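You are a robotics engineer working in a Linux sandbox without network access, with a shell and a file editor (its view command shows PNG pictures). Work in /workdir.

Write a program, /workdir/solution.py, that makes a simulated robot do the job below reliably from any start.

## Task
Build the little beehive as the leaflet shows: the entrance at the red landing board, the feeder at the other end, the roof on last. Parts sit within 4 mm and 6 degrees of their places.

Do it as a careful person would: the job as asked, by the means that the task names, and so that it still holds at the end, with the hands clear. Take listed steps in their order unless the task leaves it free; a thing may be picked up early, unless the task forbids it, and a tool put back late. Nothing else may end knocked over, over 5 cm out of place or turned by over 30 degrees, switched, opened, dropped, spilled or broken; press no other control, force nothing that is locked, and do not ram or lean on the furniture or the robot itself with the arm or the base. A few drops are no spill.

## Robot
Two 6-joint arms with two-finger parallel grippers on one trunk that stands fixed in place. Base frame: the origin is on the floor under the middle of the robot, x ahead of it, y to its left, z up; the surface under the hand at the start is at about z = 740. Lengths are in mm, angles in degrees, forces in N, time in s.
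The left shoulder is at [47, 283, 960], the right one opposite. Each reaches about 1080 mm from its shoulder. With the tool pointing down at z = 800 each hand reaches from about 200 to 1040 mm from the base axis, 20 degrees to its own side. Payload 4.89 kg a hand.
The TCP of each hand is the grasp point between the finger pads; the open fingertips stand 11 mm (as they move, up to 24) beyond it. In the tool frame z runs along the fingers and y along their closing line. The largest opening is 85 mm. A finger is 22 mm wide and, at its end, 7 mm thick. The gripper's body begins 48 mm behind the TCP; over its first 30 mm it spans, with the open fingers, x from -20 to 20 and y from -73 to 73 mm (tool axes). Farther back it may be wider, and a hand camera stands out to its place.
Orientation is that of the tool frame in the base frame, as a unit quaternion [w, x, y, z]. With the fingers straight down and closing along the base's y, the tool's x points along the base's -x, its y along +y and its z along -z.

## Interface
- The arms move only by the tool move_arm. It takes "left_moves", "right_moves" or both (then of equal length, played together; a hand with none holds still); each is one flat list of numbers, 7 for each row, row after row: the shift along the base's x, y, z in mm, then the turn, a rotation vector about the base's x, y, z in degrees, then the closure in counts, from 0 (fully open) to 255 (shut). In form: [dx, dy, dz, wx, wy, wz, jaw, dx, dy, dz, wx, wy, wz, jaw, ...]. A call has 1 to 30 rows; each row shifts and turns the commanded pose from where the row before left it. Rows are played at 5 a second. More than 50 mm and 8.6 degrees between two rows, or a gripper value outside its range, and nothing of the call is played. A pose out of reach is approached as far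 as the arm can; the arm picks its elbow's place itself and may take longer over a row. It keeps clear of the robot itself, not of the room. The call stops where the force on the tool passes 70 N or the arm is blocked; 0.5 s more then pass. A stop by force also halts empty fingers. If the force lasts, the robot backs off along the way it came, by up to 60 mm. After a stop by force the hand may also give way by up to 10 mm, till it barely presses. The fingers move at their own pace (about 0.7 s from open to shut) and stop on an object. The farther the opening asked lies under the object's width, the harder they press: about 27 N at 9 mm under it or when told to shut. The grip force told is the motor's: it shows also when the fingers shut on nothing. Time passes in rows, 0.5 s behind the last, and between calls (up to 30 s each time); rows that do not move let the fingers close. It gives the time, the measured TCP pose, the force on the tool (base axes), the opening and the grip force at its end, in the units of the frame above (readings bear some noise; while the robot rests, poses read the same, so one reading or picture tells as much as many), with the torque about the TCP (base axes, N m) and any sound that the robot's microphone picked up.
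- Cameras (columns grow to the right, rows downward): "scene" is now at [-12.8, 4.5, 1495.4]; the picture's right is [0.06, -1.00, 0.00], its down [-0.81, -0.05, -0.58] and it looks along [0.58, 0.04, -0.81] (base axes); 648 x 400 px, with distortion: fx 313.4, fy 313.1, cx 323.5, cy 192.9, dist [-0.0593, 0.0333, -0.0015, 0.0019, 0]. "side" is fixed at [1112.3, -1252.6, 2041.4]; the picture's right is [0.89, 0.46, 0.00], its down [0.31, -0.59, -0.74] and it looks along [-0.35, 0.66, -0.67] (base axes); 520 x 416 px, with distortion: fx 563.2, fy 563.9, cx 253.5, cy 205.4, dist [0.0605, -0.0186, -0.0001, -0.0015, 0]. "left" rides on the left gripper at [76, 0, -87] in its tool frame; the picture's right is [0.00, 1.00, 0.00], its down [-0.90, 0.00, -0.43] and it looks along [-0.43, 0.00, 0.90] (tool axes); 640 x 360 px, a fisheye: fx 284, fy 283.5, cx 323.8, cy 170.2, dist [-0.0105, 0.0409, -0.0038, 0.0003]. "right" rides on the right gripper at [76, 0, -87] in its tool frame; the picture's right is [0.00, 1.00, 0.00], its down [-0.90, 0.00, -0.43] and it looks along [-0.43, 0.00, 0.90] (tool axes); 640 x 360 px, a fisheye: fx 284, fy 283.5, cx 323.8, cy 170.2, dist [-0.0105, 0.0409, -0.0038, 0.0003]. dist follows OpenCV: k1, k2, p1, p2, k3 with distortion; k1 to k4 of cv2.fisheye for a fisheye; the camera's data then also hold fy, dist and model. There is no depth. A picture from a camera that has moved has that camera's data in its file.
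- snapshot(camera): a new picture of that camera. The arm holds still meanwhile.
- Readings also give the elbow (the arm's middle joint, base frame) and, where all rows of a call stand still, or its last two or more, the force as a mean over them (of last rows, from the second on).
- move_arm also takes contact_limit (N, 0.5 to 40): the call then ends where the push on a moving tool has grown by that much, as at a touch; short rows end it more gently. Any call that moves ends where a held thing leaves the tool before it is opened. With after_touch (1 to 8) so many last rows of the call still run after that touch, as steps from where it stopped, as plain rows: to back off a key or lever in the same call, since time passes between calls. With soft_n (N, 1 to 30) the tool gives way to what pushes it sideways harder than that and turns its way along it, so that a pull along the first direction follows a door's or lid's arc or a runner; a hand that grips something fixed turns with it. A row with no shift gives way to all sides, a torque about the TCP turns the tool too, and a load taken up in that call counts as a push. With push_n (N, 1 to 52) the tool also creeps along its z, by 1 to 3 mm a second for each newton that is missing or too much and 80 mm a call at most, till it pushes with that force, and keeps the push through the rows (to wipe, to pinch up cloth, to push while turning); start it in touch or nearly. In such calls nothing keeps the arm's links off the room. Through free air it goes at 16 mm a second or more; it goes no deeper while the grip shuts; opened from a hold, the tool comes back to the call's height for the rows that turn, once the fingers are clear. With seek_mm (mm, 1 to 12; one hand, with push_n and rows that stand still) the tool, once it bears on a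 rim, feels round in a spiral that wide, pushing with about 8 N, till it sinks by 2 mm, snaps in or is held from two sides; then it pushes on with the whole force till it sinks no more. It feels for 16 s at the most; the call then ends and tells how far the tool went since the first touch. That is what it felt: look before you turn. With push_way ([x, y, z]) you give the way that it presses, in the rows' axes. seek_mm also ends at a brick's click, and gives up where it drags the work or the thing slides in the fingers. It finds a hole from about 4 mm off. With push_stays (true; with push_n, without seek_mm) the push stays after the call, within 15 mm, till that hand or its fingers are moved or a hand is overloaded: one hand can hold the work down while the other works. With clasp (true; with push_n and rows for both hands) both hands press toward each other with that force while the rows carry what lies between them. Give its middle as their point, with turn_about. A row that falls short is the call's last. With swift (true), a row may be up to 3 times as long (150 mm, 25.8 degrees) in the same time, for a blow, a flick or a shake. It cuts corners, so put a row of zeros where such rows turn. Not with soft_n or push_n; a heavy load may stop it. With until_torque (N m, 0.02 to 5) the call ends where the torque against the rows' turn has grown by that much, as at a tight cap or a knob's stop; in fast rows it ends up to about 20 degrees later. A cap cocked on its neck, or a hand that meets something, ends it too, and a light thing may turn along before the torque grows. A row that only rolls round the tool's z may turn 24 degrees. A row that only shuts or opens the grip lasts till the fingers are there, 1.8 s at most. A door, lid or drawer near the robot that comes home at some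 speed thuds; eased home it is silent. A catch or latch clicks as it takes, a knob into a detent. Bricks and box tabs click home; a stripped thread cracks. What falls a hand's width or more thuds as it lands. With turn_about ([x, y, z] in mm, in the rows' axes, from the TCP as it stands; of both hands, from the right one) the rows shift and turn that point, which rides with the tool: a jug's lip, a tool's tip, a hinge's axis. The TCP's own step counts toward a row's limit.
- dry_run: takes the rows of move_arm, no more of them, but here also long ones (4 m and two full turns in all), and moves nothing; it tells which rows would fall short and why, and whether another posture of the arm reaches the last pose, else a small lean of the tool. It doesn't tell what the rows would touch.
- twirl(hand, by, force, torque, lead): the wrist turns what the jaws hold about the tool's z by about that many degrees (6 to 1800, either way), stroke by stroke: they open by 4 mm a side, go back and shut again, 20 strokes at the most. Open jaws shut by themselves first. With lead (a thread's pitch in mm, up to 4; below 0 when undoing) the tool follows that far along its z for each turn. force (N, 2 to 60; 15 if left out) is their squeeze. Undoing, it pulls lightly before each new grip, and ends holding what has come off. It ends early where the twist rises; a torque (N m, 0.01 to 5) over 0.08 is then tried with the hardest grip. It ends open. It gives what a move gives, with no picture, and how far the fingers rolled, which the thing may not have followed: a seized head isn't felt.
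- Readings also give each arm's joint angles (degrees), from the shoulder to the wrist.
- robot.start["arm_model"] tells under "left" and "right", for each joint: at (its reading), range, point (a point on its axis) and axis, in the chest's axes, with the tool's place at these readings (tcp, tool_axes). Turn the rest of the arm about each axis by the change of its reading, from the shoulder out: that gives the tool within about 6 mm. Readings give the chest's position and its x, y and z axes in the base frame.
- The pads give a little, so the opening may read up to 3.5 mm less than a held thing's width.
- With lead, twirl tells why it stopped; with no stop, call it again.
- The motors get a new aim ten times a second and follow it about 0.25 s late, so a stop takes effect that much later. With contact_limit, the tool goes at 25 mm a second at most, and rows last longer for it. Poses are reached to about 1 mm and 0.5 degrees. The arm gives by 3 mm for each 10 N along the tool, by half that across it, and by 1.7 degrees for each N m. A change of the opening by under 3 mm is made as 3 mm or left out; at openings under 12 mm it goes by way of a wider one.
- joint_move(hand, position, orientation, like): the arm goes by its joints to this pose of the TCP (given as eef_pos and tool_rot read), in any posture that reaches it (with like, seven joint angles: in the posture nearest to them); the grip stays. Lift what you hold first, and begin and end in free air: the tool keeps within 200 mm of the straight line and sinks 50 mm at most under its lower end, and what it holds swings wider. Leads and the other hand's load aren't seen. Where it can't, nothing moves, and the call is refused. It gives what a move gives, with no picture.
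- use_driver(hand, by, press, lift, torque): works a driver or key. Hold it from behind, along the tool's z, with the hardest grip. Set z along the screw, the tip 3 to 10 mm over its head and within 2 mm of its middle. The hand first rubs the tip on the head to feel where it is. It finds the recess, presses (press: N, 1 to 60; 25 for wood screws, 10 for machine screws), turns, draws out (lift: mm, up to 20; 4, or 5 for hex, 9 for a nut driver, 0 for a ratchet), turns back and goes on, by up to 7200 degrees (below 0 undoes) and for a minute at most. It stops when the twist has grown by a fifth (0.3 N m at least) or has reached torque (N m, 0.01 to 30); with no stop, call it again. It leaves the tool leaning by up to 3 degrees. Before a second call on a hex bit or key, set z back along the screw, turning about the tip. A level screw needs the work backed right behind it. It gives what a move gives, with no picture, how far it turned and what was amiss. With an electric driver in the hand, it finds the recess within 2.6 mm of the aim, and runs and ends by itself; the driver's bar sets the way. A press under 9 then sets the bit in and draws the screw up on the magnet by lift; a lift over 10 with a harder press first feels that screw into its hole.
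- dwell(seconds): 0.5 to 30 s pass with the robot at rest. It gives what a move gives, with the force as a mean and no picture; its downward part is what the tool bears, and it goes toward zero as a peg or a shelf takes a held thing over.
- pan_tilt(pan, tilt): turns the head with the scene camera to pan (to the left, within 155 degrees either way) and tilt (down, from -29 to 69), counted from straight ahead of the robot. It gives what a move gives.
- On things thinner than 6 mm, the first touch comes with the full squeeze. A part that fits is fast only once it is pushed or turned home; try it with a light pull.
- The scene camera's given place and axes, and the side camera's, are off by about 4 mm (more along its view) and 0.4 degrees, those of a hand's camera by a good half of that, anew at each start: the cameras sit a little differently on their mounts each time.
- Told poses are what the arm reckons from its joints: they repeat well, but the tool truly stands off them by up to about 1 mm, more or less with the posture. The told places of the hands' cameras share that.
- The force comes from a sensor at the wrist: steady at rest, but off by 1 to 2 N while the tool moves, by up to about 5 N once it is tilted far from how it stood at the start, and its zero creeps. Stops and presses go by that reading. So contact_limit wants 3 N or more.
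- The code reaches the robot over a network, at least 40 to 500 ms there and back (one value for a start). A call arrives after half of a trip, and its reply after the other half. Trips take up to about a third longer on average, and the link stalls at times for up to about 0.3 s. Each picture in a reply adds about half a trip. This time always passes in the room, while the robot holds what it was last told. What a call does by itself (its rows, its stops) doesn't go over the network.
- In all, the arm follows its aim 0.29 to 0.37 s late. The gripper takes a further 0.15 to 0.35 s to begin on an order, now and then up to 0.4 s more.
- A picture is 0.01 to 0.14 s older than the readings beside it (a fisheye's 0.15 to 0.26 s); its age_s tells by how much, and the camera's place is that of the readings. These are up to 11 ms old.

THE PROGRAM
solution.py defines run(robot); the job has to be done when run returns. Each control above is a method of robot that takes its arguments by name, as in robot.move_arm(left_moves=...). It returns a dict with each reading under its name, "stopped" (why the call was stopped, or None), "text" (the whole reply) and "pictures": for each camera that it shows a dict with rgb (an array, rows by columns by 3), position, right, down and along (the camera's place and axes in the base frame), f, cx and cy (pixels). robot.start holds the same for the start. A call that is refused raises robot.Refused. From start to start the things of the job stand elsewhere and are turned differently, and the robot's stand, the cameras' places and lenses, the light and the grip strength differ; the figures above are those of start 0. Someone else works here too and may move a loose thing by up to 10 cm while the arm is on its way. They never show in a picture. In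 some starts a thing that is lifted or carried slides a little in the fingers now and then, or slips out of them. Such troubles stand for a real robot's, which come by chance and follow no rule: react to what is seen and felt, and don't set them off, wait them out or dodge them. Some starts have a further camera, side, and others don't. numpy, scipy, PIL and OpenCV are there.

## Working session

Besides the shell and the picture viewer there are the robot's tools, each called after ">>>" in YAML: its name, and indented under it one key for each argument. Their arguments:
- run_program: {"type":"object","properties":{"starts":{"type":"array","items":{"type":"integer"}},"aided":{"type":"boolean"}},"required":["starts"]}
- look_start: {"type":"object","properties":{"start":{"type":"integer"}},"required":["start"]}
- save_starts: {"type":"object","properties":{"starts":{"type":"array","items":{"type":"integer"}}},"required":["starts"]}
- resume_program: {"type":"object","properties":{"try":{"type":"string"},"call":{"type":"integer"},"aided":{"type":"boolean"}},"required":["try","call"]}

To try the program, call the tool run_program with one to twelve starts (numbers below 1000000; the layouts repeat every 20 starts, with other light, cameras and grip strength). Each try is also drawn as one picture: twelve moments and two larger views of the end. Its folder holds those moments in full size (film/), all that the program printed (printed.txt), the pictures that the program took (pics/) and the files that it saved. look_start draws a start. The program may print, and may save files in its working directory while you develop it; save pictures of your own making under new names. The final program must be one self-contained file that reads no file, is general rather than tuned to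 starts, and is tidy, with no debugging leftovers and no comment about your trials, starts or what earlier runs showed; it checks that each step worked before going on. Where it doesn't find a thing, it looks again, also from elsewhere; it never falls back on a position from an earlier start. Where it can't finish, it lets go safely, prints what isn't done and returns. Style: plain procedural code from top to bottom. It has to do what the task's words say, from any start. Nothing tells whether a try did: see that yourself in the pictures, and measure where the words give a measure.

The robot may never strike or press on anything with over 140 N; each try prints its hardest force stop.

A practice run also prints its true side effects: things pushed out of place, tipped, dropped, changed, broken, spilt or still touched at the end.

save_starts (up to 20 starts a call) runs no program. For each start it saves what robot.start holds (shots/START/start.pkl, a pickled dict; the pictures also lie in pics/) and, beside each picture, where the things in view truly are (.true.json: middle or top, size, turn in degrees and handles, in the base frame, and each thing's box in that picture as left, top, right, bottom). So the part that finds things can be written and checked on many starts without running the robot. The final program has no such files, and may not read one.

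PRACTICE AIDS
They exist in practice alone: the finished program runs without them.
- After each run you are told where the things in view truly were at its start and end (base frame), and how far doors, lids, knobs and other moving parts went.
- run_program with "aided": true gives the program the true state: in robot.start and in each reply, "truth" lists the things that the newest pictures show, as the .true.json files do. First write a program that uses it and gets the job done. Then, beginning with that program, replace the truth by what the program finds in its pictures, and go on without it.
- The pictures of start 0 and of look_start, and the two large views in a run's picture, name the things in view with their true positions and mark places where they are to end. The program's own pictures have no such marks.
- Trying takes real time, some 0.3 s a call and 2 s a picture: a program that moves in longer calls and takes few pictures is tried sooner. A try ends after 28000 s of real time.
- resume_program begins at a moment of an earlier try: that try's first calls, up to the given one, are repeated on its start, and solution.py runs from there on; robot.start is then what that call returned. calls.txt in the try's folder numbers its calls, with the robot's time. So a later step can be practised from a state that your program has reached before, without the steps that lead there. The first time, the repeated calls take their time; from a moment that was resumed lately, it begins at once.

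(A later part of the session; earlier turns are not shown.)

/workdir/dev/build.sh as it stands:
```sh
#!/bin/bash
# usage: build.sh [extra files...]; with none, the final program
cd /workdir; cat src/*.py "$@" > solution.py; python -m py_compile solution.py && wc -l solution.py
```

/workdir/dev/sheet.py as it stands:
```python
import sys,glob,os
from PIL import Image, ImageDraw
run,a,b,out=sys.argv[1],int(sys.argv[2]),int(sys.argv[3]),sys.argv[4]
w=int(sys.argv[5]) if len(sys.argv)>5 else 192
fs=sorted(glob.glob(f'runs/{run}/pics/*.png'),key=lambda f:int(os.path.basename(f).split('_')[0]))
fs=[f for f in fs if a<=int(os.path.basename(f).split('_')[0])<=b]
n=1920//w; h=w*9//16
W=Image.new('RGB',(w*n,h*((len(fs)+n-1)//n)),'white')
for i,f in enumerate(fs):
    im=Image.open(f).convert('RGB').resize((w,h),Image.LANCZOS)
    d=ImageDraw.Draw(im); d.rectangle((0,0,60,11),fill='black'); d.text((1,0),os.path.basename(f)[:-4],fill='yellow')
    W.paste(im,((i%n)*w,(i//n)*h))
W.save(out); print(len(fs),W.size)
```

>>> run_program:
  starts: [249,242,258]
  aided: true

```text
start 249: the program ran to its end; ended at 1146 s after 480 calls; force stops 0; side effects: none; picture: runs/036_start249/film.png
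truly, at the start (base frame, mm): grooved post middle [470.0, 130.0, 810.0], turned -90.0 degrees; grooved post middle [470.0, 72.0, 810.0], turned -90.0 degrees; grooved post middle [470.0, 14.0, 810.0], turned -90.0 degrees; grooved post middle [470.0, -44.0, 810.0], turned -90.0 degrees; notched side wall middle [752.0, 318.0, 803.0], turned -90.0 degrees; notched side wall middle [710.0, 318.0, 803.0], turned -90.0 degrees; plain end wall middle [668.0, 388.0, 803.0], turned -90.0 degrees; entrance wall middle [663.0, 248.0, 803.0], turned -90.0 degrees; entrance slide middle [499.0, 203.0, 747.0], turned 143.0 degrees; syrup feeder middle [702.0, -225.0, 799.0], turned -90.0 degrees; comb frame middle [702.0, -261.0, 800.0], turned -90.0 degrees; comb frame middle [702.0, -297.0, 800.0], turned -90.0 degrees; comb frame middle [702.0, -333.0, 800.0], turned -90.0 degrees; comb frame middle [702.0, -369.0, 800.0], turned -90.0 degrees; comb frame middle [702.0, -405.0, 800.0], turned -90.0 degrees; crown board middle [531.0, -383.0, 752.0], turned -91.0 degrees
truly, at the end (base frame, mm): grooved post middle [568.0, -108.0, 815.0], turned -180.0 degrees; grooved post middle [568.0, 128.0, 815.0], turned 90.0 degrees; grooved post middle [702.0, 128.0, 815.0], turned 0.0 degrees; grooved post middle [702.0, -108.0, 815.0], turned -90.0 degrees; notched side wall middle [568.0, 11.0, 819.0], turned -90.0 degrees; notched side wall middle [701.0, 11.0, 819.0], turned 90.0 degrees; plain end wall middle [634.0, 128.0, 819.0], turned 0.0 degrees; entrance wall middle [635.0, -112.0, 819.0], turned 0.0 degrees; entrance slide middle [636.0, -124.0, 787.0], turned 0.0 degrees; syrup feeder middle [634.0, 102.0, 827.0], turned 90.0 degrees; comb frame middle [635.0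, -79.0, 828.0], turned -90.0 degrees; comb frame middle [635.0, 29.0, 828.0], turned -90.0 degrees; comb frame middle [636.0, -43.0, 828.0], turned -90.0 degrees; comb frame middle [635.0, -7.0, 828.0], turned -90.0 degrees; comb frame middle [635.0, 66.0, 828.0], turned -90.0 degrees; crown board middle [635.0, 11.0, 886.0], turned -90.0 degrees
The hive is built.

start 242: the program ran to its end; ended at 1088 s after 446 calls; force stops 0; side effects: none; picture: runs/036_start242/film.png
truly, at the start (base frame, mm): grooved post middle [320.0, 30.0, 810.0], turned -90.0 degrees; grooved post middle [320.0, -28.0, 810.0], turned -90.0 degrees; grooved post middle [320.0, -86.0, 810.0], turned -90.0 degrees; grooved post middle [320.0, -144.0, 810.0], turned -90.0 degrees; notched side wall middle [602.0, 218.0, 803.0], turned -90.0 degrees; notched side wall middle [560.0, 218.0, 803.0], turned -90.0 degrees; plain end wall middle [518.0, 288.0, 803.0], turned -90.0 degrees; entrance wall middle [513.0, 148.0, 803.0], turned -90.0 degrees; entrance slide middle [635.0, -254.0, 747.0], turned -11.0 degrees; syrup feeder middle [667.0, -406.0, 787.0], turned -167.0 degrees; comb frame middle [552.0, -361.0, 800.0], turned -90.0 degrees; comb frame middle [552.0, -397.0, 800.0], turned -90.0 degrees; comb frame middle [552.0, -433.0, 800.0], turned -90.0 degrees; comb frame middle [552.0, -469.0, 800.0], turned -90.0 degrees; comb frame middle [552.0, -505.0, 800.0], turned -90.0 degrees; crown board middle [348.0, -441.0, 752.0], turned -87.0 degrees
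truly, at the end (base frame, mm): grooved post middle [553.0, -208.0, 815.0], turned -90.0 degrees; grooved post middle [552.0, 28.0, 815.0], turned 0.0 degrees; grooved post middle [418.0, 28.0, 815.0], turned 91.0 degrees; grooved post middle [418.0, -208.0, 815.0], turned 180.0 degrees; notched side wall middle [418.0, -89.0, 819.0], turned -90.0 degrees; notched side wall middle [553.0, -89.0, 819.0], turned -90.0 degrees; plain end wall middle [484.0, 29.0, 819.0], turned 0.0 degrees; entrance wall middle [484.0, -212.0, 819.0], turned 0.0 degrees; entrance slide middle [484.0, -224.0, 787.0], turned 0.0 degrees; syrup feeder middle [485.0, 1.0, 827.0], turned 90.0 degrees; comb frame middle [484.0, -35.0, 828.0], turned -90.0 degrees; comb frame middle [485.0, -71.0, 828.0], turned -90.0 degrees; comb frame middle [485.0, -143.0, 828.0], turned -90.0 degrees; comb frame middle [485.0, -107.0, 828.0], turned -90.0 degrees; comb frame middle [484.0, -179.0, 828.0], turned -90.0 degrees; crown board middle [485.0, -89.0, 886.0], turned -90.0 degrees
The hive is built.

start 258: the program ran to its end; ended at 1123 s after 449 calls; force stops 0; side effects: none; picture: runs/036_start258/film.png
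truly, at the start (base frame, mm): grooved post middle [370.0, 80.0, 810.0], turned -90.0 degrees; grooved post middle [370.0, 22.0, 810.0], turned -90.0 degrees; grooved post middle [370.0, -36.0, 810.0], turned -90.0 degrees; grooved post middle [370.0, -94.0, 810.0], turned -90.0 degrees; notched side wall middle [652.0, 268.0, 803.0], turned -90.0 degrees; notched side wall middle [610.0, 268.0, 803.0], turned -90.0 degrees; plain end wall middle [568.0, 338.0, 803.0], turned -90.0 degrees; entrance wall middle [563.0, 198.0, 803.0], turned -90.0 degrees; entrance slide middle [370.0, -136.0, 781.0], turned 0.0 degrees; syrup feeder middle [602.0, -275.0, 799.0], turned -90.0 degrees; comb frame middle [602.0, -311.0, 800.0], turned -90.0 degrees; comb frame middle [602.0, -347.0, 800.0], turned -90.0 degrees; comb frame middle [602.0, -383.0, 800.0], turned -90.0 degrees; comb frame middle [602.0, -419.0, 800.0], turned -90.0 degrees; comb frame middle [602.0, -455.0, 800.0], turned -90.0 degrees; crown board middle [418.0, -412.0, 752.0], turned -88.0 degrees
truly, at the end (base frame, mm): grooved post middle [468.0, -158.0, 816.0], turned 180.0 degrees; grooved post middle [468.0, 78.0, 815.0], turned 90.0 degrees; grooved post middle [602.0, 78.0, 816.0], turned 0.0 degrees; grooved post middle [602.0, -158.0, 816.0], turned -90.0 degrees; notched side wall middle [468.0, -40.0, 819.0], turned 90.0 degrees; notched side wall middle [602.0, -39.0, 819.0], turned 90.0 degrees; plain end wall middle [534.0, 78.0, 819.0], turned 0.0 degrees; entrance wall middle [535.0, -163.0, 819.0], turned 0.0 degrees; entrance slide middle [535.0, -174.0, 787.0], turned 0.0 degrees; syrup feeder middle [534.0, 51.0, 827.0], turned 90.0 degrees; comb frame middle [535.0, -129.0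, 828.0], turned -90.0 degrees; comb frame middle [535.0, -94.0, 828.0], turned -90.0 degrees; comb frame middle [535.0, -57.0, 828.0], turned -90.0 degrees; comb frame middle [535.0, -21.0, 828.0], turned -90.0 degrees; comb frame middle [535.0, 15.0, 828.0], turned -90.0 degrees; crown board middle [534.0, -39.0, 886.0], turned -90.0 degrees
The hive is built.
```

```bash
cd /workdir && dev/build.sh && cp solution.py dev/solution_037.py && diff dev/solution_032.py solution.py; grep -n "open(\|pickle\|truth" solution.py; awk 'length>125' solution.py | wc -l
```

```text
1830 solution.py
1101,1102c1101,1102
<         return [make_grip(pads_at((0, 0, 92 - depth / 2), yaw), depth, 16, 3, drop, cost=drop)
<                 for depth, drop in ((18, 0), (10.5, 5.5)) for yaw in (0, 180)]
---
>         return [make_grip(pads_at((0, 0, 92 - depth / 2), yaw), depth, 16, 3, drop, cost)
>                 for depth, drop, cost in ((18, 0, 0), (10.5, 5.5, 5.5), (6.5, 2, 18)) for yaw in (0, 180)]
1749a1750,1767
> def stand_up(part):
>     """Makes room round a part that leans on something: the shut fingertips press on its top and draw it upright."""
>     def top_of(pose):
>         return shift(*apply(pose, (0, 0, part["model"]["boxes"][:, 2].max())))
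> 
>     above = inv(part["pose"]) @ top_of(part["pose"]) @ turn(z=yaw_of(part["pose"]))
>     touches = [make_grip(above @ pads_at((x, 0, 7), yaw), 0, 0, 0, cost=abs(x) / 10)
>                for x in (0, -25, 25) for yaw in (90, 270)]
>     option = 2 < lean_of(part["pose"]) < 35 and choose([part], touches, part, [shift()], all_but(part))
>     if option:
>         hand, _, touch, _ = option
>         start, draw = part["pose"] @ touch["pose"], top_of(upright(part["pose"])) @ inv(top_of(part["pose"]))
>         if not (travel(hand, shift(z=30) @ start, 0) or move(hand, [start], 4, 2, contact_limit=4)):
>             if move(hand, [shift(z=-12) @ start], 0.8, contact_limit=3):
>                 move(hand, [draw @ tool_pose(hand)], 1.5, 2, push_n=5)
>         move(hand, [shift(z=30) @ tool_pose(hand)], 4)
> 
> 
1766a1785
>         stand_up(part)
0
```

>>> run_program:
  starts: [262,263,264,266,267,269,270,271,273,275,277,278]

```text
start 262: the program ran to its end; ended at 1075 s after 449 calls; force stops 0; side effects: none; picture: runs/037_start262/film.png
truly, at the start (base frame, mm): grooved post middle [320.0, 30.0, 810.0], turned -90.0 degrees; grooved post middle [320.0, -28.0, 810.0], turned -90.0 degrees; grooved post middle [320.0, -86.0, 810.0], turned -90.0 degrees; grooved post middle [320.0, -144.0, 810.0], turned -90.0 degrees; notched side wall middle [602.0, 218.0, 803.0], turned -90.0 degrees; notched side wall middle [560.0, 218.0, 803.0], turned -90.0 degrees; plain end wall middle [518.0, 288.0, 803.0], turned -90.0 degrees; entrance wall middle [513.0, 148.0, 803.0], turned -90.0 degrees; entrance slide middle [635.0, -254.0, 747.0], turned -11.0 degrees; syrup feeder middle [667.0, -406.0, 787.0], turned -167.0 degrees; comb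 frame middle [552.0, -361.0, 800.0], turned -90.0 degrees; comb frame middle [552.0, -397.0, 800.0], turned -90.0 degrees; comb frame middle [552.0, -433.0, 800.0], turned -90.0 degrees; comb frame middle [552.0, -469.0, 800.0], turned -90.0 degrees; comb frame middle [552.0, -505.0, 800.0], turned -90.0 degrees; crown board middle [348.0, -441.0, 752.0], turned -87.0 degrees
truly, at the end (base frame, mm): grooved post middle [552.0, -208.0, 815.0], turned -90.0 degrees; grooved post middle [552.0, 28.0, 815.0], turned 0.0 degrees; grooved post middle [418.0, 28.0, 815.0], turned 90.0 degrees; grooved post middle [418.0, -208.0, 815.0], turned -180.0 degrees; notched side wall middle [419.0, -89.0, 819.0], turned -90.0 degrees; notched side wall middle [552.0, -89.0, 819.0], turned -90.0 degrees; plain end wall middle [485.0, 28.0, 819.0], turned 0.0 degrees; entrance wall middle [485.0, -212.0, 819.0], turned 0.0 degrees; entrance slide middle [485.0, -224.0, 787.0], turned 0.0 degrees; syrup feeder middle [485.0, 1.0, 827.0], turned 90.0 degrees; comb frame middle [485.0, -35.0, 828.0], turned -90.0 degrees; comb frame middle [486.0, -71.0, 828.0], turned -90.0 degrees; comb frame middle [486.0, -143.0, 828.0], turned -90.0 degrees; comb frame middle [486.0, -107.0, 828.0], turned -90.0 degrees; comb frame middle [485.0, -180.0, 828.0], turned -90.0 degrees; crown board middle [485.0, -89.0, 886.0], turned -90.0 degrees
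The hive is built.

start 263: the program ran to its end; ended at 1128 s after 461 calls; force stops 0; side effects: none; picture: runs/037_start263/film.png
truly, at the start (base frame, mm): grooved post middle [270.0, 130.0, 810.0], turned -90.0 degrees; grooved post middle [270.0, 72.0, 810.0], turned -90.0 degrees; grooved post middle [270.0, 14.0, 810.0], turned -90.0 degrees; grooved post middle [270.0, -44.0, 810.0], turned -90.0 degrees; notched side wall middle [552.0, 318.0, 803.0], turned -90.0 degrees; notched side wall middle [510.0, 318.0, 803.0], turned -90.0 degrees; plain end wall middle [468.0, 388.0, 803.0], turned -90.0 degrees; entrance wall middle [463.0, 248.0, 803.0], turned -90.0 degrees; entrance slide middle [270.0, -86.0, 781.0], turned 0.0 degrees; syrup feeder middle [502.0, -225.0, 799.0], turned -90.0 degrees; comb frame middle [502.0, -261.0, 800.0], turned -90.0 degrees; comb frame middle [502.0, -297.0, 800.0], turned -90.0 degrees; comb frame middle [502.0, -333.0, 800.0], turned -90.0 degrees; comb frame middle [502.0, -369.0, 800.0], turned -90.0 degrees; comb frame middle [502.0, -405.0, 800.0], turned -90.0 degrees; crown board middle [295.0, -348.0, 752.0], turned -93.0 degrees
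truly, at the end (base frame, mm): grooved post middle [501.0, -108.0, 815.0], turned -90.0 degrees; grooved post middle [502.0, 128.0, 815.0], turned -1.0 degrees; grooved post middle [368.0, 128.0, 815.0], turned 90.0 degrees; grooved post middle [368.0, -108.0, 815.0], turned -180.0 degrees; notched side wall middle [367.0, 10.0, 819.0], turned -90.0 degrees; notched side wall middle [501.0, 10.0, 819.0], turned -90.0 degrees; plain end wall middle [434.0, 129.0, 819.0], turned 0.0 degrees; entrance wall middle [435.0, -112.0, 819.0], turned 0.0 degrees; entrance slide middle [435.0, -124.0, 787.0], turned 0.0 degrees; syrup feeder middle [435.0, 101.0, 827.0], turned 90.0 degrees; comb frame middle [435.0, -80.0, 828.0], turned -90.0 degrees; comb frame middle [435.0, -44.0, 828.0], turned -90.0 degrees; comb frame middle [435.0, -8.0, 828.0], turned -90.0 degrees; comb frame middle [434.0, 29.0, 828.0], turned -90.0 degrees; comb frame middle [434.0, 65.0, 828.0], turned -90.0 degrees; crown board middle [434.0, 10.0, 886.0], turned -90.0 degrees
The hive is built.

start 264: the program ran to its end; ended at 989 s after 426 calls; force stops 0; side effects: none; picture: runs/037_start264/film.png
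truly, at the start (base frame, mm): grooved post middle [470.0, 130.0, 810.0], turned -90.0 degrees; grooved post middle [470.0, 72.0, 810.0], turned -90.0 degrees; grooved post middle [470.0, 14.0, 810.0], turned -90.0 degrees; grooved post middle [470.0, -44.0, 810.0], turned -90.0 degrees; notched side wall middle [752.0, 318.0, 803.0], turned -90.0 degrees; notched side wall middle [710.0, 318.0, 803.0], turned -90.0 degrees; plain end wall middle [668.0, 388.0, 803.0], turned -90.0 degrees; entrance wall middle [663.0, 248.0, 803.0], turned -90.0 degrees; entrance slide middle [470.0, -86.0, 781.0], turned 0.0 degrees; syrup feeder middle [702.0, -225.0, 799.0], turned -90.0 degrees; comb frame middle [702.0, -261.0, 800.0], turned -90.0 degrees; comb frame middle [702.0, -297.0, 800.0], turned -90.0 degrees; comb frame middle [702.0, -333.0, 800.0], turned -90.0 degrees; comb frame middle [702.0, -369.0, 800.0], turned -90.0 degrees; comb frame middle [702.0, -405.0, 800.0], turned -90.0 degrees; crown board middle [507.0, -315.0, 752.0], turned -95.0 degrees
truly, at the end (base frame, mm): grooved post middle [702.0, -108.0, 815.0], turned -90.0 degrees; grooved post middle [568.0, 128.0, 815.0], turned 90.0 degrees; grooved post middle [702.0, 128.0, 815.0], turned 0.0 degrees; grooved post middle [568.0, -108.0, 815.0], turned 179.0 degrees; notched side wall middle [568.0, 11.0, 819.0], turned -90.0 degrees; notched side wall middle [702.0, 11.0, 819.0], turned -90.0 degrees; plain end wall middle [634.0, 129.0, 819.0], turned 0.0 degrees; entrance wall middle [635.0, -113.0, 819.0], turned 0.0 degrees; entrance slide middle [635.0, -125.0, 787.0], turned 0.0 degrees; syrup feeder middle [635.0, 101.0, 827.0], turned 90.0 degrees; comb frame middle [635.0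, 65.0, 828.0], turned -90.0 degrees; comb frame middle [635.0, -43.0, 828.0], turned -90.0 degrees; comb frame middle [636.0, -7.0, 828.0], turned -90.0 degrees; comb frame middle [635.0, 29.0, 828.0], turned -90.0 degrees; comb frame middle [634.0, -80.0, 828.0], turned -90.0 degrees; crown board middle [635.0, 10.0, 886.0], turned -90.0 degrees
The hive is built.

start 266: the program ran to its end; ended at 1072 s after 431 calls; force stops 0; side effects: none; picture: runs/037_start266/film.png
truly, at the start (base frame, mm): grooved post middle [320.0, 130.0, 810.0], turned -90.0 degrees; grooved post middle [320.0, 72.0, 810.0], turned -90.0 degrees; grooved post middle [320.0, 14.0, 810.0], turned -90.0 degrees; grooved post middle [320.0, -44.0, 810.0], turned -90.0 degrees; notched side wall middle [602.0, 318.0, 803.0], turned -90.0 degrees; notched side wall middle [560.0, 318.0, 803.0], turned -90.0 degrees; plain end wall middle [518.0, 388.0, 803.0], turned -90.0 degrees; entrance wall middle [513.0, 248.0, 803.0], turned -90.0 degrees; entrance slide middle [320.0, -86.0, 781.0], turned 0.0 degrees; syrup feeder middle [552.0, -225.0, 799.0], turned -90.0 degrees; comb frame middle [552.0, -261.0, 800.0], turned -90.0 degrees; comb frame middle [552.0, -297.0, 800.0], turned -90.0 degrees; comb frame middle [552.0, -333.0, 800.0], turned -90.0 degrees; comb frame middle [552.0, -369.0, 800.0], turned -90.0 degrees; comb frame middle [552.0, -405.0, 800.0], turned -90.0 degrees; crown board middle [355.0, -329.0, 752.0], turned -84.0 degrees
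truly, at the end (base frame, mm): grooved post middle [552.0, -108.0, 816.0], turned -90.0 degrees; grooved post middle [552.0, 128.0, 815.0], turned 0.0 degrees; grooved post middle [418.0, 128.0, 815.0], turned 90.0 degrees; grooved post middle [418.0, -108.0, 815.0], turned -180.0 degrees; notched side wall middle [418.0, 11.0, 819.0], turned -90.0 degrees; notched side wall middle [552.0, 11.0, 819.0], turned 90.0 degrees; plain end wall middle [484.0, 128.0, 819.0], turned 0.0 degrees; entrance wall middle [485.0, -112.0, 819.0], turned 0.0 degrees; entrance slide middle [485.0, -124.0, 787.0], turned 0.0 degrees; syrup feeder middle [485.0, 102.0, 827.0], turned 90.0 degrees; comb frame middle [485.0, 65.0, 828.0], turned -90.0 degrees; comb frame middle [485.0, -43.0, 828.0], turned -90.0 degrees; comb frame middle [486.0, -7.0, 828.0], turned -90.0 degrees; comb frame middle [485.0, 30.0, 828.0], turned -90.0 degrees; comb frame middle [485.0, -79.0, 828.0], turned -90.0 degrees; crown board middle [485.0, 11.0, 886.0], turned -90.0 degrees
The hive is built.

start 267: the program ran to its end; ended at 1264 s after 434 calls; force stops 0; side effects: none; picture: runs/037_start267/film.png
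truly, at the start (base frame, mm): grooved post middle [320.0, 30.0, 810.0], turned -90.0 degrees; grooved post middle [320.0, -28.0, 810.0], turned -90.0 degrees; grooved post middle [320.0, -86.0, 810.0], turned -90.0 degrees; grooved post middle [320.0, -144.0, 810.0], turned -90.0 degrees; notched side wall middle [602.0, 218.0, 803.0], turned -90.0 degrees; notched side wall middle [560.0, 218.0, 803.0], turned -90.0 degrees; plain end wall middle [518.0, 288.0, 803.0], turned -90.0 degrees; entrance wall middle [513.0, 148.0, 803.0], turned -90.0 degrees; entrance slide middle [320.0, -186.0, 781.0], turned 0.0 degrees; syrup feeder middle [552.0, -325.0, 799.0], turned -90.0 degrees; comb frame middle [552.0, -361.0, 800.0], turned -90.0 degrees; comb frame middle [552.0, -397.0, 800.0], turned -90.0 degrees; comb frame middle [552.0, -433.0, 800.0], turned -90.0 degrees; comb frame middle [552.0, -469.0, 800.0], turned -90.0 degrees; comb frame middle [552.0, -505.0, 800.0], turned -90.0 degrees; crown board middle [346.0, -427.0, 752.0], turned -87.0 degrees
truly, at the end (base frame, mm): grooved post middle [418.0, -208.0, 815.0], turned 180.0 degrees; grooved post middle [418.0, 28.0, 815.0], turned 90.0 degrees; grooved post middle [552.0, 28.0, 815.0], turned -2.0 degrees; grooved post middle [552.0, -208.0, 815.0], turned -90.0 degrees; notched side wall middle [417.0, -90.0, 819.0], turned -90.0 degrees; notched side wall middle [551.0, -90.0, 819.0], turned 90.0 degrees; plain end wall middle [484.0, 29.0, 819.0], turned 0.0 degrees; entrance wall middle [484.0, -213.0, 819.0], turned 0.0 degrees; entrance slide middle [485.0, -224.0, 787.0], turned 0.0 degrees; syrup feeder middle [484.0, 0.0, 827.0], turned 90.0 degrees; comb frame middle [485.0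, -180.0, 828.0], turned -90.0 degrees; comb frame middle [485.0, -144.0, 828.0], turned -90.0 degrees; comb frame middle [485.0, -108.0, 828.0], turned -90.0 degrees; comb frame middle [485.0, -72.0, 828.0], turned -90.0 degrees; comb frame middle [485.0, -36.0, 828.0], turned -90.0 degrees; crown board middle [485.0, -89.0, 886.0], turned -90.0 degrees
The hive is built.

start 269: the program ran to its end; ended at 1564 s after 570 calls; force stops 0; side effects: none; picture: runs/037_start269/film.png
truly, at the start (base frame, mm): grooved post middle [470.0, 130.0, 810.0], turned -90.0 degrees; grooved post middle [470.0, 72.0, 810.0], turned -90.0 degrees; grooved post middle [470.0, 14.0, 810.0], turned -90.0 degrees; grooved post middle [470.0, -44.0, 810.0], turned -90.0 degrees; notched side wall middle [752.0, 318.0, 803.0], turned -90.0 degrees; notched side wall middle [710.0, 318.0, 803.0], turned -90.0 degrees; plain end wall middle [668.0, 388.0, 803.0], turned -90.0 degrees; entrance wall middle [663.0, 248.0, 803.0], turned -90.0 degrees; entrance slide middle [499.0, 203.0, 747.0], turned 143.0 degrees; syrup feeder middle [702.0, -225.0, 799.0], turned -90.0 degrees; comb frame middle [702.0, -261.0, 800.0], turned -90.0 degrees; comb frame middle [702.0, -297.0, 800.0], turned -90.0 degrees; comb frame middle [702.0, -333.0, 800.0], turned -90.0 degrees; comb frame middle [702.0, -369.0, 800.0], turned -90.0 degrees; comb frame middle [702.0, -405.0, 800.0], turned -90.0 degrees; crown board middle [531.0, -383.0, 752.0], turned -91.0 degrees
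truly, at the end (base frame, mm): grooved post middle [568.0, -107.0, 815.0], turned 178.0 degrees; grooved post middle [569.0, 129.0, 815.0], turned 90.0 degrees; grooved post middle [703.0, 129.0, 815.0], turned 0.0 degrees; grooved post middle [702.0, -107.0, 815.0], turned -90.0 degrees; notched side wall middle [569.0, 11.0, 819.0], turned 90.0 degrees; notched side wall middle [703.0, 11.0, 819.0], turned -90.0 degrees; plain end wall middle [636.0, 129.0, 819.0], turned 0.0 degrees; entrance wall middle [635.0, -112.0, 819.0], turned 0.0 degrees; entrance slide middle [635.0, -124.0, 787.0], turned 0.0 degrees; syrup feeder middle [637.0, 101.0, 827.0], turned 90.0 degrees; comb frame middle [635.0, -79.0, 828.0], turned -90.0 degrees; comb frame middle [636.0, -7.0, 828.0], turned -90.0 degrees; comb frame middle [637.0, 29.0, 828.0], turned -90.0 degrees; comb frame middle [636.0, 64.0, 828.0], turned -90.0 degrees; comb frame middle [636.0, -43.0, 828.0], turned -90.0 degrees; crown board middle [636.0, 11.0, 886.0], turned -90.0 degrees
The hive is built.

start 270: the program ran to its end; ended at 1062 s after 427 calls; force stops 0; side effects: none; picture: runs/037_start270/film.png
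truly, at the start (base frame, mm): grooved post middle [470.0, 130.0, 810.0], turned -90.0 degrees; grooved post middle [470.0, 72.0, 810.0], turned -90.0 degrees; grooved post middle [470.0, 14.0, 810.0], turned -90.0 degrees; grooved post middle [470.0, -44.0, 810.0], turned -90.0 degrees; notched side wall middle [752.0, 318.0, 803.0], turned -90.0 degrees; notched side wall middle [710.0, 318.0, 803.0], turned -90.0 degrees; plain end wall middle [668.0, 388.0, 803.0], turned -90.0 degrees; entrance wall middle [663.0, 248.0, 803.0], turned -90.0 degrees; entrance slide middle [470.0, -86.0, 781.0], turned 0.0 degrees; syrup feeder middle [702.0, -225.0, 799.0], turned -90.0 degrees; comb frame middle [702.0, -261.0, 800.0], turned -90.0 degrees; comb frame middle [702.0, -297.0, 800.0], turned -90.0 degrees; comb frame middle [702.0, -333.0, 800.0], turned -90.0 degrees; comb frame middle [702.0, -369.0, 800.0], turned -90.0 degrees; comb frame middle [702.0, -405.0, 800.0], turned -90.0 degrees; crown board middle [518.0, -332.0, 752.0], turned -86.0 degrees
truly, at the end (base frame, mm): grooved post middle [702.0, -108.0, 815.0], turned -91.0 degrees; grooved post middle [568.0, 128.0, 815.0], turned 90.0 degrees; grooved post middle [702.0, 128.0, 815.0], turned -1.0 degrees; grooved post middle [567.0, -109.0, 815.0], turned 180.0 degrees; notched side wall middle [567.0, 10.0, 819.0], turned -90.0 degrees; notched side wall middle [701.0, 10.0, 819.0], turned 90.0 degrees; plain end wall middle [634.0, 127.0, 819.0], turned 0.0 degrees; entrance wall middle [634.0, -113.0, 819.0], turned 0.0 degrees; entrance slide middle [635.0, -125.0, 787.0], turned 0.0 degrees; syrup feeder middle [634.0, 100.0, 827.0], turned 90.0 degrees; comb frame middle [634.0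, 64.0, 828.0], turned -90.0 degrees; comb frame middle [635.0, -45.0, 828.0], turned -90.0 degrees; comb frame middle [634.0, -8.0, 828.0], turned -90.0 degrees; comb frame middle [635.0, 28.0, 828.0], turned -90.0 degrees; comb frame middle [635.0, -80.0, 828.0], turned -90.0 degrees; crown board middle [634.0, 9.0, 886.0], turned -90.0 degrees
The hive is built.

start 271: the program ran to its end; ended at 1232 s after 501 calls; force stops 0; side effects: none; picture: runs/037_start271/film.png
truly, at the start (base frame, mm): grooved post middle [270.0, 230.0, 810.0], turned -90.0 degrees; grooved post middle [270.0, 172.0, 810.0], turned -90.0 degrees; grooved post middle [270.0, 114.0, 810.0], turned -90.0 degrees; grooved post middle [270.0, 56.0, 810.0], turned -90.0 degrees; notched side wall middle [552.0, 418.0, 803.0], turned -90.0 degrees; notched side wall middle [510.0, 418.0, 803.0], turned -90.0 degrees; plain end wall middle [468.0, 488.0, 803.0], turned -90.0 degrees; entrance wall middle [463.0, 348.0, 803.0], turned -90.0 degrees; entrance slide middle [591.0, 128.0, 747.0], turned -178.0 degrees; syrup feeder middle [502.0, -125.0, 799.0], turned -90.0 degrees; comb frame middle [502.0, -161.0, 800.0], turned -90.0 degrees; comb frame middle [502.0, -197.0, 800.0], turned -90.0 degrees; comb frame middle [502.0, -233.0, 800.0], turned -90.0 degrees; comb frame middle [502.0, -269.0, 800.0], turned -90.0 degrees; comb frame middle [502.0, -305.0, 800.0], turned -90.0 degrees; crown board middle [300.0, -245.0, 752.0], turned -84.0 degrees
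truly, at the end (base frame, mm): grooved post middle [502.0, 228.0, 815.0], turned 0.0 degrees; grooved post middle [502.0, -8.0, 815.0], turned -91.0 degrees; grooved post middle [368.0, -8.0, 815.0], turned -177.0 degrees; grooved post middle [368.0, 228.0, 815.0], turned 90.0 degrees; notched side wall middle [368.0, 111.0, 819.0], turned -90.0 degrees; notched side wall middle [502.0, 110.0, 819.0], turned -90.0 degrees; plain end wall middle [435.0, 229.0, 819.0], turned 0.0 degrees; entrance wall middle [435.0, -12.0, 819.0], turned 0.0 degrees; entrance slide middle [435.0, -23.0, 787.0], turned 0.0 degrees; syrup feeder middle [436.0, 201.0, 827.0], turned 90.0 degrees; comb frame middle [434.0, 21.0, 828.0], turned -90.0 degrees; comb frame middle [435.0, 57.0, 828.0], turned -90.0 degrees; comb frame middle [435.0, 93.0, 828.0], turned -90.0 degrees; comb frame middle [435.0, 129.0, 828.0], turned -90.0 degrees; comb frame middle [436.0, 164.0, 828.0], turned -90.0 degrees; crown board middle [435.0, 111.0, 886.0], turned -90.0 degrees
The hive is built.

start 273: the program ran to its end; ended at 1120 s after 430 calls; force stops 0; side effects: none; picture: runs/037_start273/film.png
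truly, at the start (base frame, mm): grooved post middle [270.0, 230.0, 810.0], turned -90.0 degrees; grooved post middle [270.0, 172.0, 810.0], turned -90.0 degrees; grooved post middle [270.0, 114.0, 810.0], turned -90.0 degrees; grooved post middle [270.0, 56.0, 810.0], turned -90.0 degrees; notched side wall middle [552.0, 418.0, 803.0], turned -90.0 degrees; notched side wall middle [510.0, 418.0, 803.0], turned -90.0 degrees; plain end wall middle [468.0, 488.0, 803.0], turned -90.0 degrees; entrance wall middle [463.0, 348.0, 803.0], turned -90.0 degrees; entrance slide middle [270.0, 14.0, 781.0], turned 0.0 degrees; syrup feeder middle [502.0, -125.0, 799.0], turned -90.0 degrees; comb frame middle [502.0, -161.0, 800.0], turned -90.0 degrees; comb frame middle [502.0, -197.0, 800.0], turned -90.0 degrees; comb frame middle [502.0, -233.0, 800.0], turned -90.0 degrees; comb frame middle [502.0, -269.0, 800.0], turned -90.0 degrees; comb frame middle [502.0, -305.0, 800.0], turned -90.0 degrees; crown board middle [315.0, -225.0, 752.0], turned -87.0 degrees
truly, at the end (base frame, mm): grooved post middle [502.0, -8.0, 815.0], turned -90.0 degrees; grooved post middle [368.0, 228.0, 815.0], turned 90.0 degrees; grooved post middle [368.0, -8.0, 815.0], turned 179.0 degrees; grooved post middle [502.0, 228.0, 815.0], turned 1.0 degrees; notched side wall middle [368.0, 110.0, 819.0], turned 90.0 degrees; notched side wall middle [502.0, 110.0, 819.0], turned -90.0 degrees; plain end wall middle [434.0, 228.0, 819.0], turned 0.0 degrees; entrance wall middle [435.0, -13.0, 819.0], turned 0.0 degrees; entrance slide middle [434.0, -25.0, 787.0], turned 0.0 degrees; syrup feeder middle [435.0, 200.0, 827.0], turned 90.0 degrees; comb frame middle [435.0, 20.0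, 828.0], turned -90.0 degrees; comb frame middle [435.0, 57.0, 828.0], turned -90.0 degrees; comb frame middle [435.0, 92.0, 828.0], turned -90.0 degrees; crown board middle [435.0, 110.0, 886.0], turned -90.0 degrees; cork bung middle [435.0, 110.0, 885.0], turned -150.0 degrees; hive roof middle [434.0, 111.0, 898.0], turned 90.0 degrees
The hive is built.

start 275: the program ran to its end; ended at 1050 s after 433 calls; force stops 0; side effects: none; picture: runs/037_start275/film.png
truly, at the start (base frame, mm): grooved post middle [470.0, 130.0, 810.0], turned -90.0 degrees; grooved post middle [470.0, 72.0, 810.0], turned -90.0 degrees; grooved post middle [470.0, 14.0, 810.0], turned -90.0 degrees; grooved post middle [470.0, -44.0, 810.0], turned -90.0 degrees; notched side wall middle [752.0, 318.0, 803.0], turned -90.0 degrees; notched side wall middle [710.0, 318.0, 803.0], turned -90.0 degrees; plain end wall middle [668.0, 388.0, 803.0], turned -90.0 degrees; entrance wall middle [663.0, 248.0, 803.0], turned -90.0 degrees; entrance slide middle [470.0, -86.0, 781.0], turned 0.0 degrees; syrup feeder middle [702.0, -225.0, 799.0], turned -90.0 degrees; comb frame middle [702.0, -261.0, 800.0], turned -90.0 degrees; comb frame middle [702.0, -297.0, 800.0], turned -90.0 degrees; comb frame middle [702.0, -333.0, 800.0], turned -90.0 degrees; comb frame middle [702.0, -369.0, 800.0], turned -90.0 degrees; comb frame middle [702.0, -405.0, 800.0], turned -90.0 degrees; crown board middle [498.0, -363.0, 752.0], turned -92.0 degrees
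truly, at the end (base frame, mm): grooved post middle [702.0, -108.0, 815.0], turned -91.0 degrees; grooved post middle [568.0, 128.0, 815.0], turned 90.0 degrees; grooved post middle [703.0, 128.0, 815.0], turned 0.0 degrees; grooved post middle [568.0, -108.0, 815.0], turned -180.0 degrees; notched side wall middle [569.0, 10.0, 819.0], turned -90.0 degrees; notched side wall middle [703.0, 10.0, 819.0], turned -90.0 degrees; plain end wall middle [635.0, 128.0, 819.0], turned 0.0 degrees; entrance wall middle [635.0, -112.0, 819.0], turned 0.0 degrees; entrance slide middle [635.0, -124.0, 787.0], turned 0.0 degrees; syrup feeder middle [636.0, 100.0, 827.0], turned 90.0 degrees; comb frame middle [636.0, 63.0, 828.0], turned -90.0 degrees; comb frame middle [636.0, 28.0, 828.0], turned -90.0 degrees; comb frame middle [636.0, -44.0, 828.0], turned -90.0 degrees; comb frame middle [636.0, -8.0, 828.0], turned -90.0 degrees; comb frame middle [636.0, -80.0, 828.0], turned -90.0 degrees; crown board middle [635.0, 10.0, 886.0], turned -90.0 degrees
The hive is built.

start 277: the program ran to its end; ended at 1181 s after 443 calls; force stops 0; side effects: none; picture: runs/037_start277/film.png
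truly, at the start (base frame, mm): grooved post middle [320.0, 30.0, 810.0], turned -90.0 degrees; grooved post middle [320.0, -28.0, 810.0], turned -90.0 degrees; grooved post middle [320.0, -86.0, 810.0], turned -90.0 degrees; grooved post middle [320.0, -144.0, 810.0], turned -90.0 degrees; notched side wall middle [602.0, 218.0, 803.0], turned -90.0 degrees; notched side wall middle [560.0, 218.0, 803.0], turned -90.0 degrees; plain end wall middle [518.0, 288.0, 803.0], turned -90.0 degrees; entrance wall middle [513.0, 148.0, 803.0], turned -90.0 degrees; entrance slide middle [320.0, -186.0, 781.0], turned 0.0 degrees; syrup feeder middle [552.0, -325.0, 799.0], turned -90.0 degrees; comb frame middle [552.0, -361.0, 800.0], turned -90.0 degrees; comb frame middle [552.0, -397.0, 800.0], turned -90.0 degrees; comb frame middle [552.0, -433.0, 800.0], turned -90.0 degrees; comb frame middle [552.0, -469.0, 800.0], turned -90.0 degrees; comb frame middle [552.0, -505.0, 800.0], turned -90.0 degrees; crown board middle [356.0, -471.0, 752.0], turned -94.0 degrees
truly, at the end (base frame, mm): grooved post middle [552.0, 28.0, 815.0], turned -1.0 degrees; grooved post middle [553.0, -209.0, 815.0], turned -90.0 degrees; grooved post middle [418.0, -208.0, 815.0], turned 180.0 degrees; grooved post middle [418.0, 28.0, 815.0], turned 91.0 degrees; notched side wall middle [418.0, -91.0, 819.0], turned 90.0 degrees; notched side wall middle [552.0, -90.0, 819.0], turned 90.0 degrees; plain end wall middle [486.0, 28.0, 819.0], turned 0.0 degrees; entrance wall middle [485.0, -213.0, 819.0], turned 0.0 degrees; entrance slide middle [485.0, -225.0, 787.0], turned 0.0 degrees; syrup feeder middle [486.0, 0.0, 827.0], turned 90.0 degrees; comb frame middle [486.0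, -180.0, 828.0], turned -90.0 degrees; comb frame middle [486.0, -144.0, 828.0], turned -90.0 degrees; comb frame middle [486.0, -109.0, 828.0], turned -90.0 degrees; comb frame middle [486.0, -72.0, 828.0], turned -90.0 degrees; comb frame middle [486.0, -36.0, 828.0], turned -90.0 degrees; crown board middle [486.0, -91.0, 886.0], turned -90.0 degrees
The hive is built.

start 278: the program ran to its end; ended at 4835 s after 803 calls; force stops 0; side effects: none; picture: runs/037_start278/film.png
truly, at the start (base frame, mm): grooved post middle [370.0, 80.0, 810.0], turned -90.0 degrees; grooved post middle [370.0, 22.0, 810.0], turned -90.0 degrees; grooved post middle [370.0, -36.0, 810.0], turned -90.0 degrees; grooved post middle [370.0, -94.0, 810.0], turned -90.0 degrees; notched side wall middle [652.0, 268.0, 803.0], turned -90.0 degrees; notched side wall middle [610.0, 268.0, 803.0], turned -90.0 degrees; plain end wall middle [568.0, 338.0, 803.0], turned -90.0 degrees; entrance wall middle [563.0, 198.0, 803.0], turned -90.0 degrees; entrance slide middle [370.0, -136.0, 781.0], turned 0.0 degrees; syrup feeder middle [602.0, -275.0, 799.0], turned -90.0 degrees; comb frame middle [602.0, -311.0, 800.0], turned -90.0 degrees; comb frame middle [602.0, -347.0, 800.0], turned -90.0 degrees; comb frame middle [602.0, -383.0, 800.0], turned -90.0 degrees; comb frame middle [602.0, -419.0, 800.0], turned -90.0 degrees; comb frame middle [602.0, -455.0, 800.0], turned -90.0 degrees; crown board middle [418.0, -412.0, 752.0], turned -88.0 degrees
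truly, at the end (base frame, mm): grooved post middle [370.0, 80.0, 810.0], turned -90.0 degrees; grooved post middle [370.0, 22.0, 810.0], turned -90.0 degrees; grooved post middle [370.0, -36.0, 810.0], turned -90.0 degrees; grooved post middle [370.0, -94.0, 810.0], turned -90.0 degrees; notched side wall middle [652.0, 268.0, 803.0], turned -90.0 degrees; notched side wall middle [610.0, 268.0, 803.0], turned -90.0 degrees; plain end wall middle [568.0, 338.0, 803.0], turned -90.0 degrees; entrance wall middle [563.0, 198.0, 803.0], turned -90.0 degrees; entrance slide middle [370.0, -136.0, 781.0], turned 0.0 degrees; syrup feeder middle [602.0, -275.0, 799.0], turned -90.0 degrees; comb frame middle [602.0, -311.0, 800.0], turned -90.0 degrees; comb frame middle [602.0, -347.0, 800.0], turned -90.0 degrees; comb frame middle [602.0, -383.0, 800.0], turned -90.0 degrees; comb frame middle [602.0, -419.0, 800.0], turned -90.0 degrees; comb frame middle [602.0, -455.0, 800.0], turned -90.0 degrees; crown board middle [418.0, -412.0, 752.0], turned -88.0 degrees
Not fitted: post, post, post, post, side wall, side wall, plain wall, entrance wall, slide, feeder, frame, frame, frame, frame, frame, crown board, cork, roof
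```

```bash
cd /workdir && cmp solution.py dev/solution_037.py && head -70 runs/037_start278/calls.txt | awk '{printf "%s:%s:%s ", $1,$2,$4}'; echo; python3 dev/sheet.py 037_start278 0 130 dev/s278.png 240
```

```text
1:1.9:move_arm 2:5.3:move_arm 3:7.0:move_arm 4:10.1:move_arm 5:13.1:move_arm 6:13.5:snapshot 7:16.4:move_arm 8:16.6:snapshot 9:20.0:move_arm 10:20.1:snapshot 11:23.3:move_arm 12:23.5:snapshot 13:29.3:move_arm 14:29.5:snapshot 15:32.5:move_arm 16:32.6:snapshot 17:37.5:move_arm 18:37.6:snapshot 19:42.4:move_arm 20:42.6:snapshot 21:45.6:move_arm 22:45.8:snapshot 23:52.6:move_arm 24:52.8:snapshot 25:56.0:move_arm 26:56.2:snapshot 27:59.5:move_arm 28:59.7:snapshot 29:62.9:move_arm 30:63.1:snapshot 31:68.8:move_arm 32:69.0:snapshot 33:72.0:move_arm 34:72.2:snapshot 35:77.0:move_arm 36:77.2:snapshot 37:82.0:move_arm 38:82.2:snapshot 39:85.2:move_arm 40:85.4:snapshot 41:92.2:move_arm 42:92.4:snapshot 43:95.5:move_arm 44:95.7:snapshot 45:99.1:move_arm 46:99.3:snapshot 47:102.5:move_arm 48:102.6:snapshot 49:108.5:move_arm 50:108.6:snapshot 51:111.7:move_arm 52:111.8:snapshot 53:116.7:move_arm 54:116.8:snapshot 55:121.6:move_arm 56:121.8:snapshot 57:124.8:move_arm 58:125.0:snapshot 59:131.5:move_arm 60:135.0:move_arm 61:135.2:snapshot 62:138.4:move_arm 63:138.6:snapshot 64:141.9:move_arm 65:142.1:snapshot 66:145.1:move_arm 67:145.3:snapshot 68:151.1:move_arm 69:151.3:snapshot 70:154.3:move_arm 
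51 (1920, 945)
```

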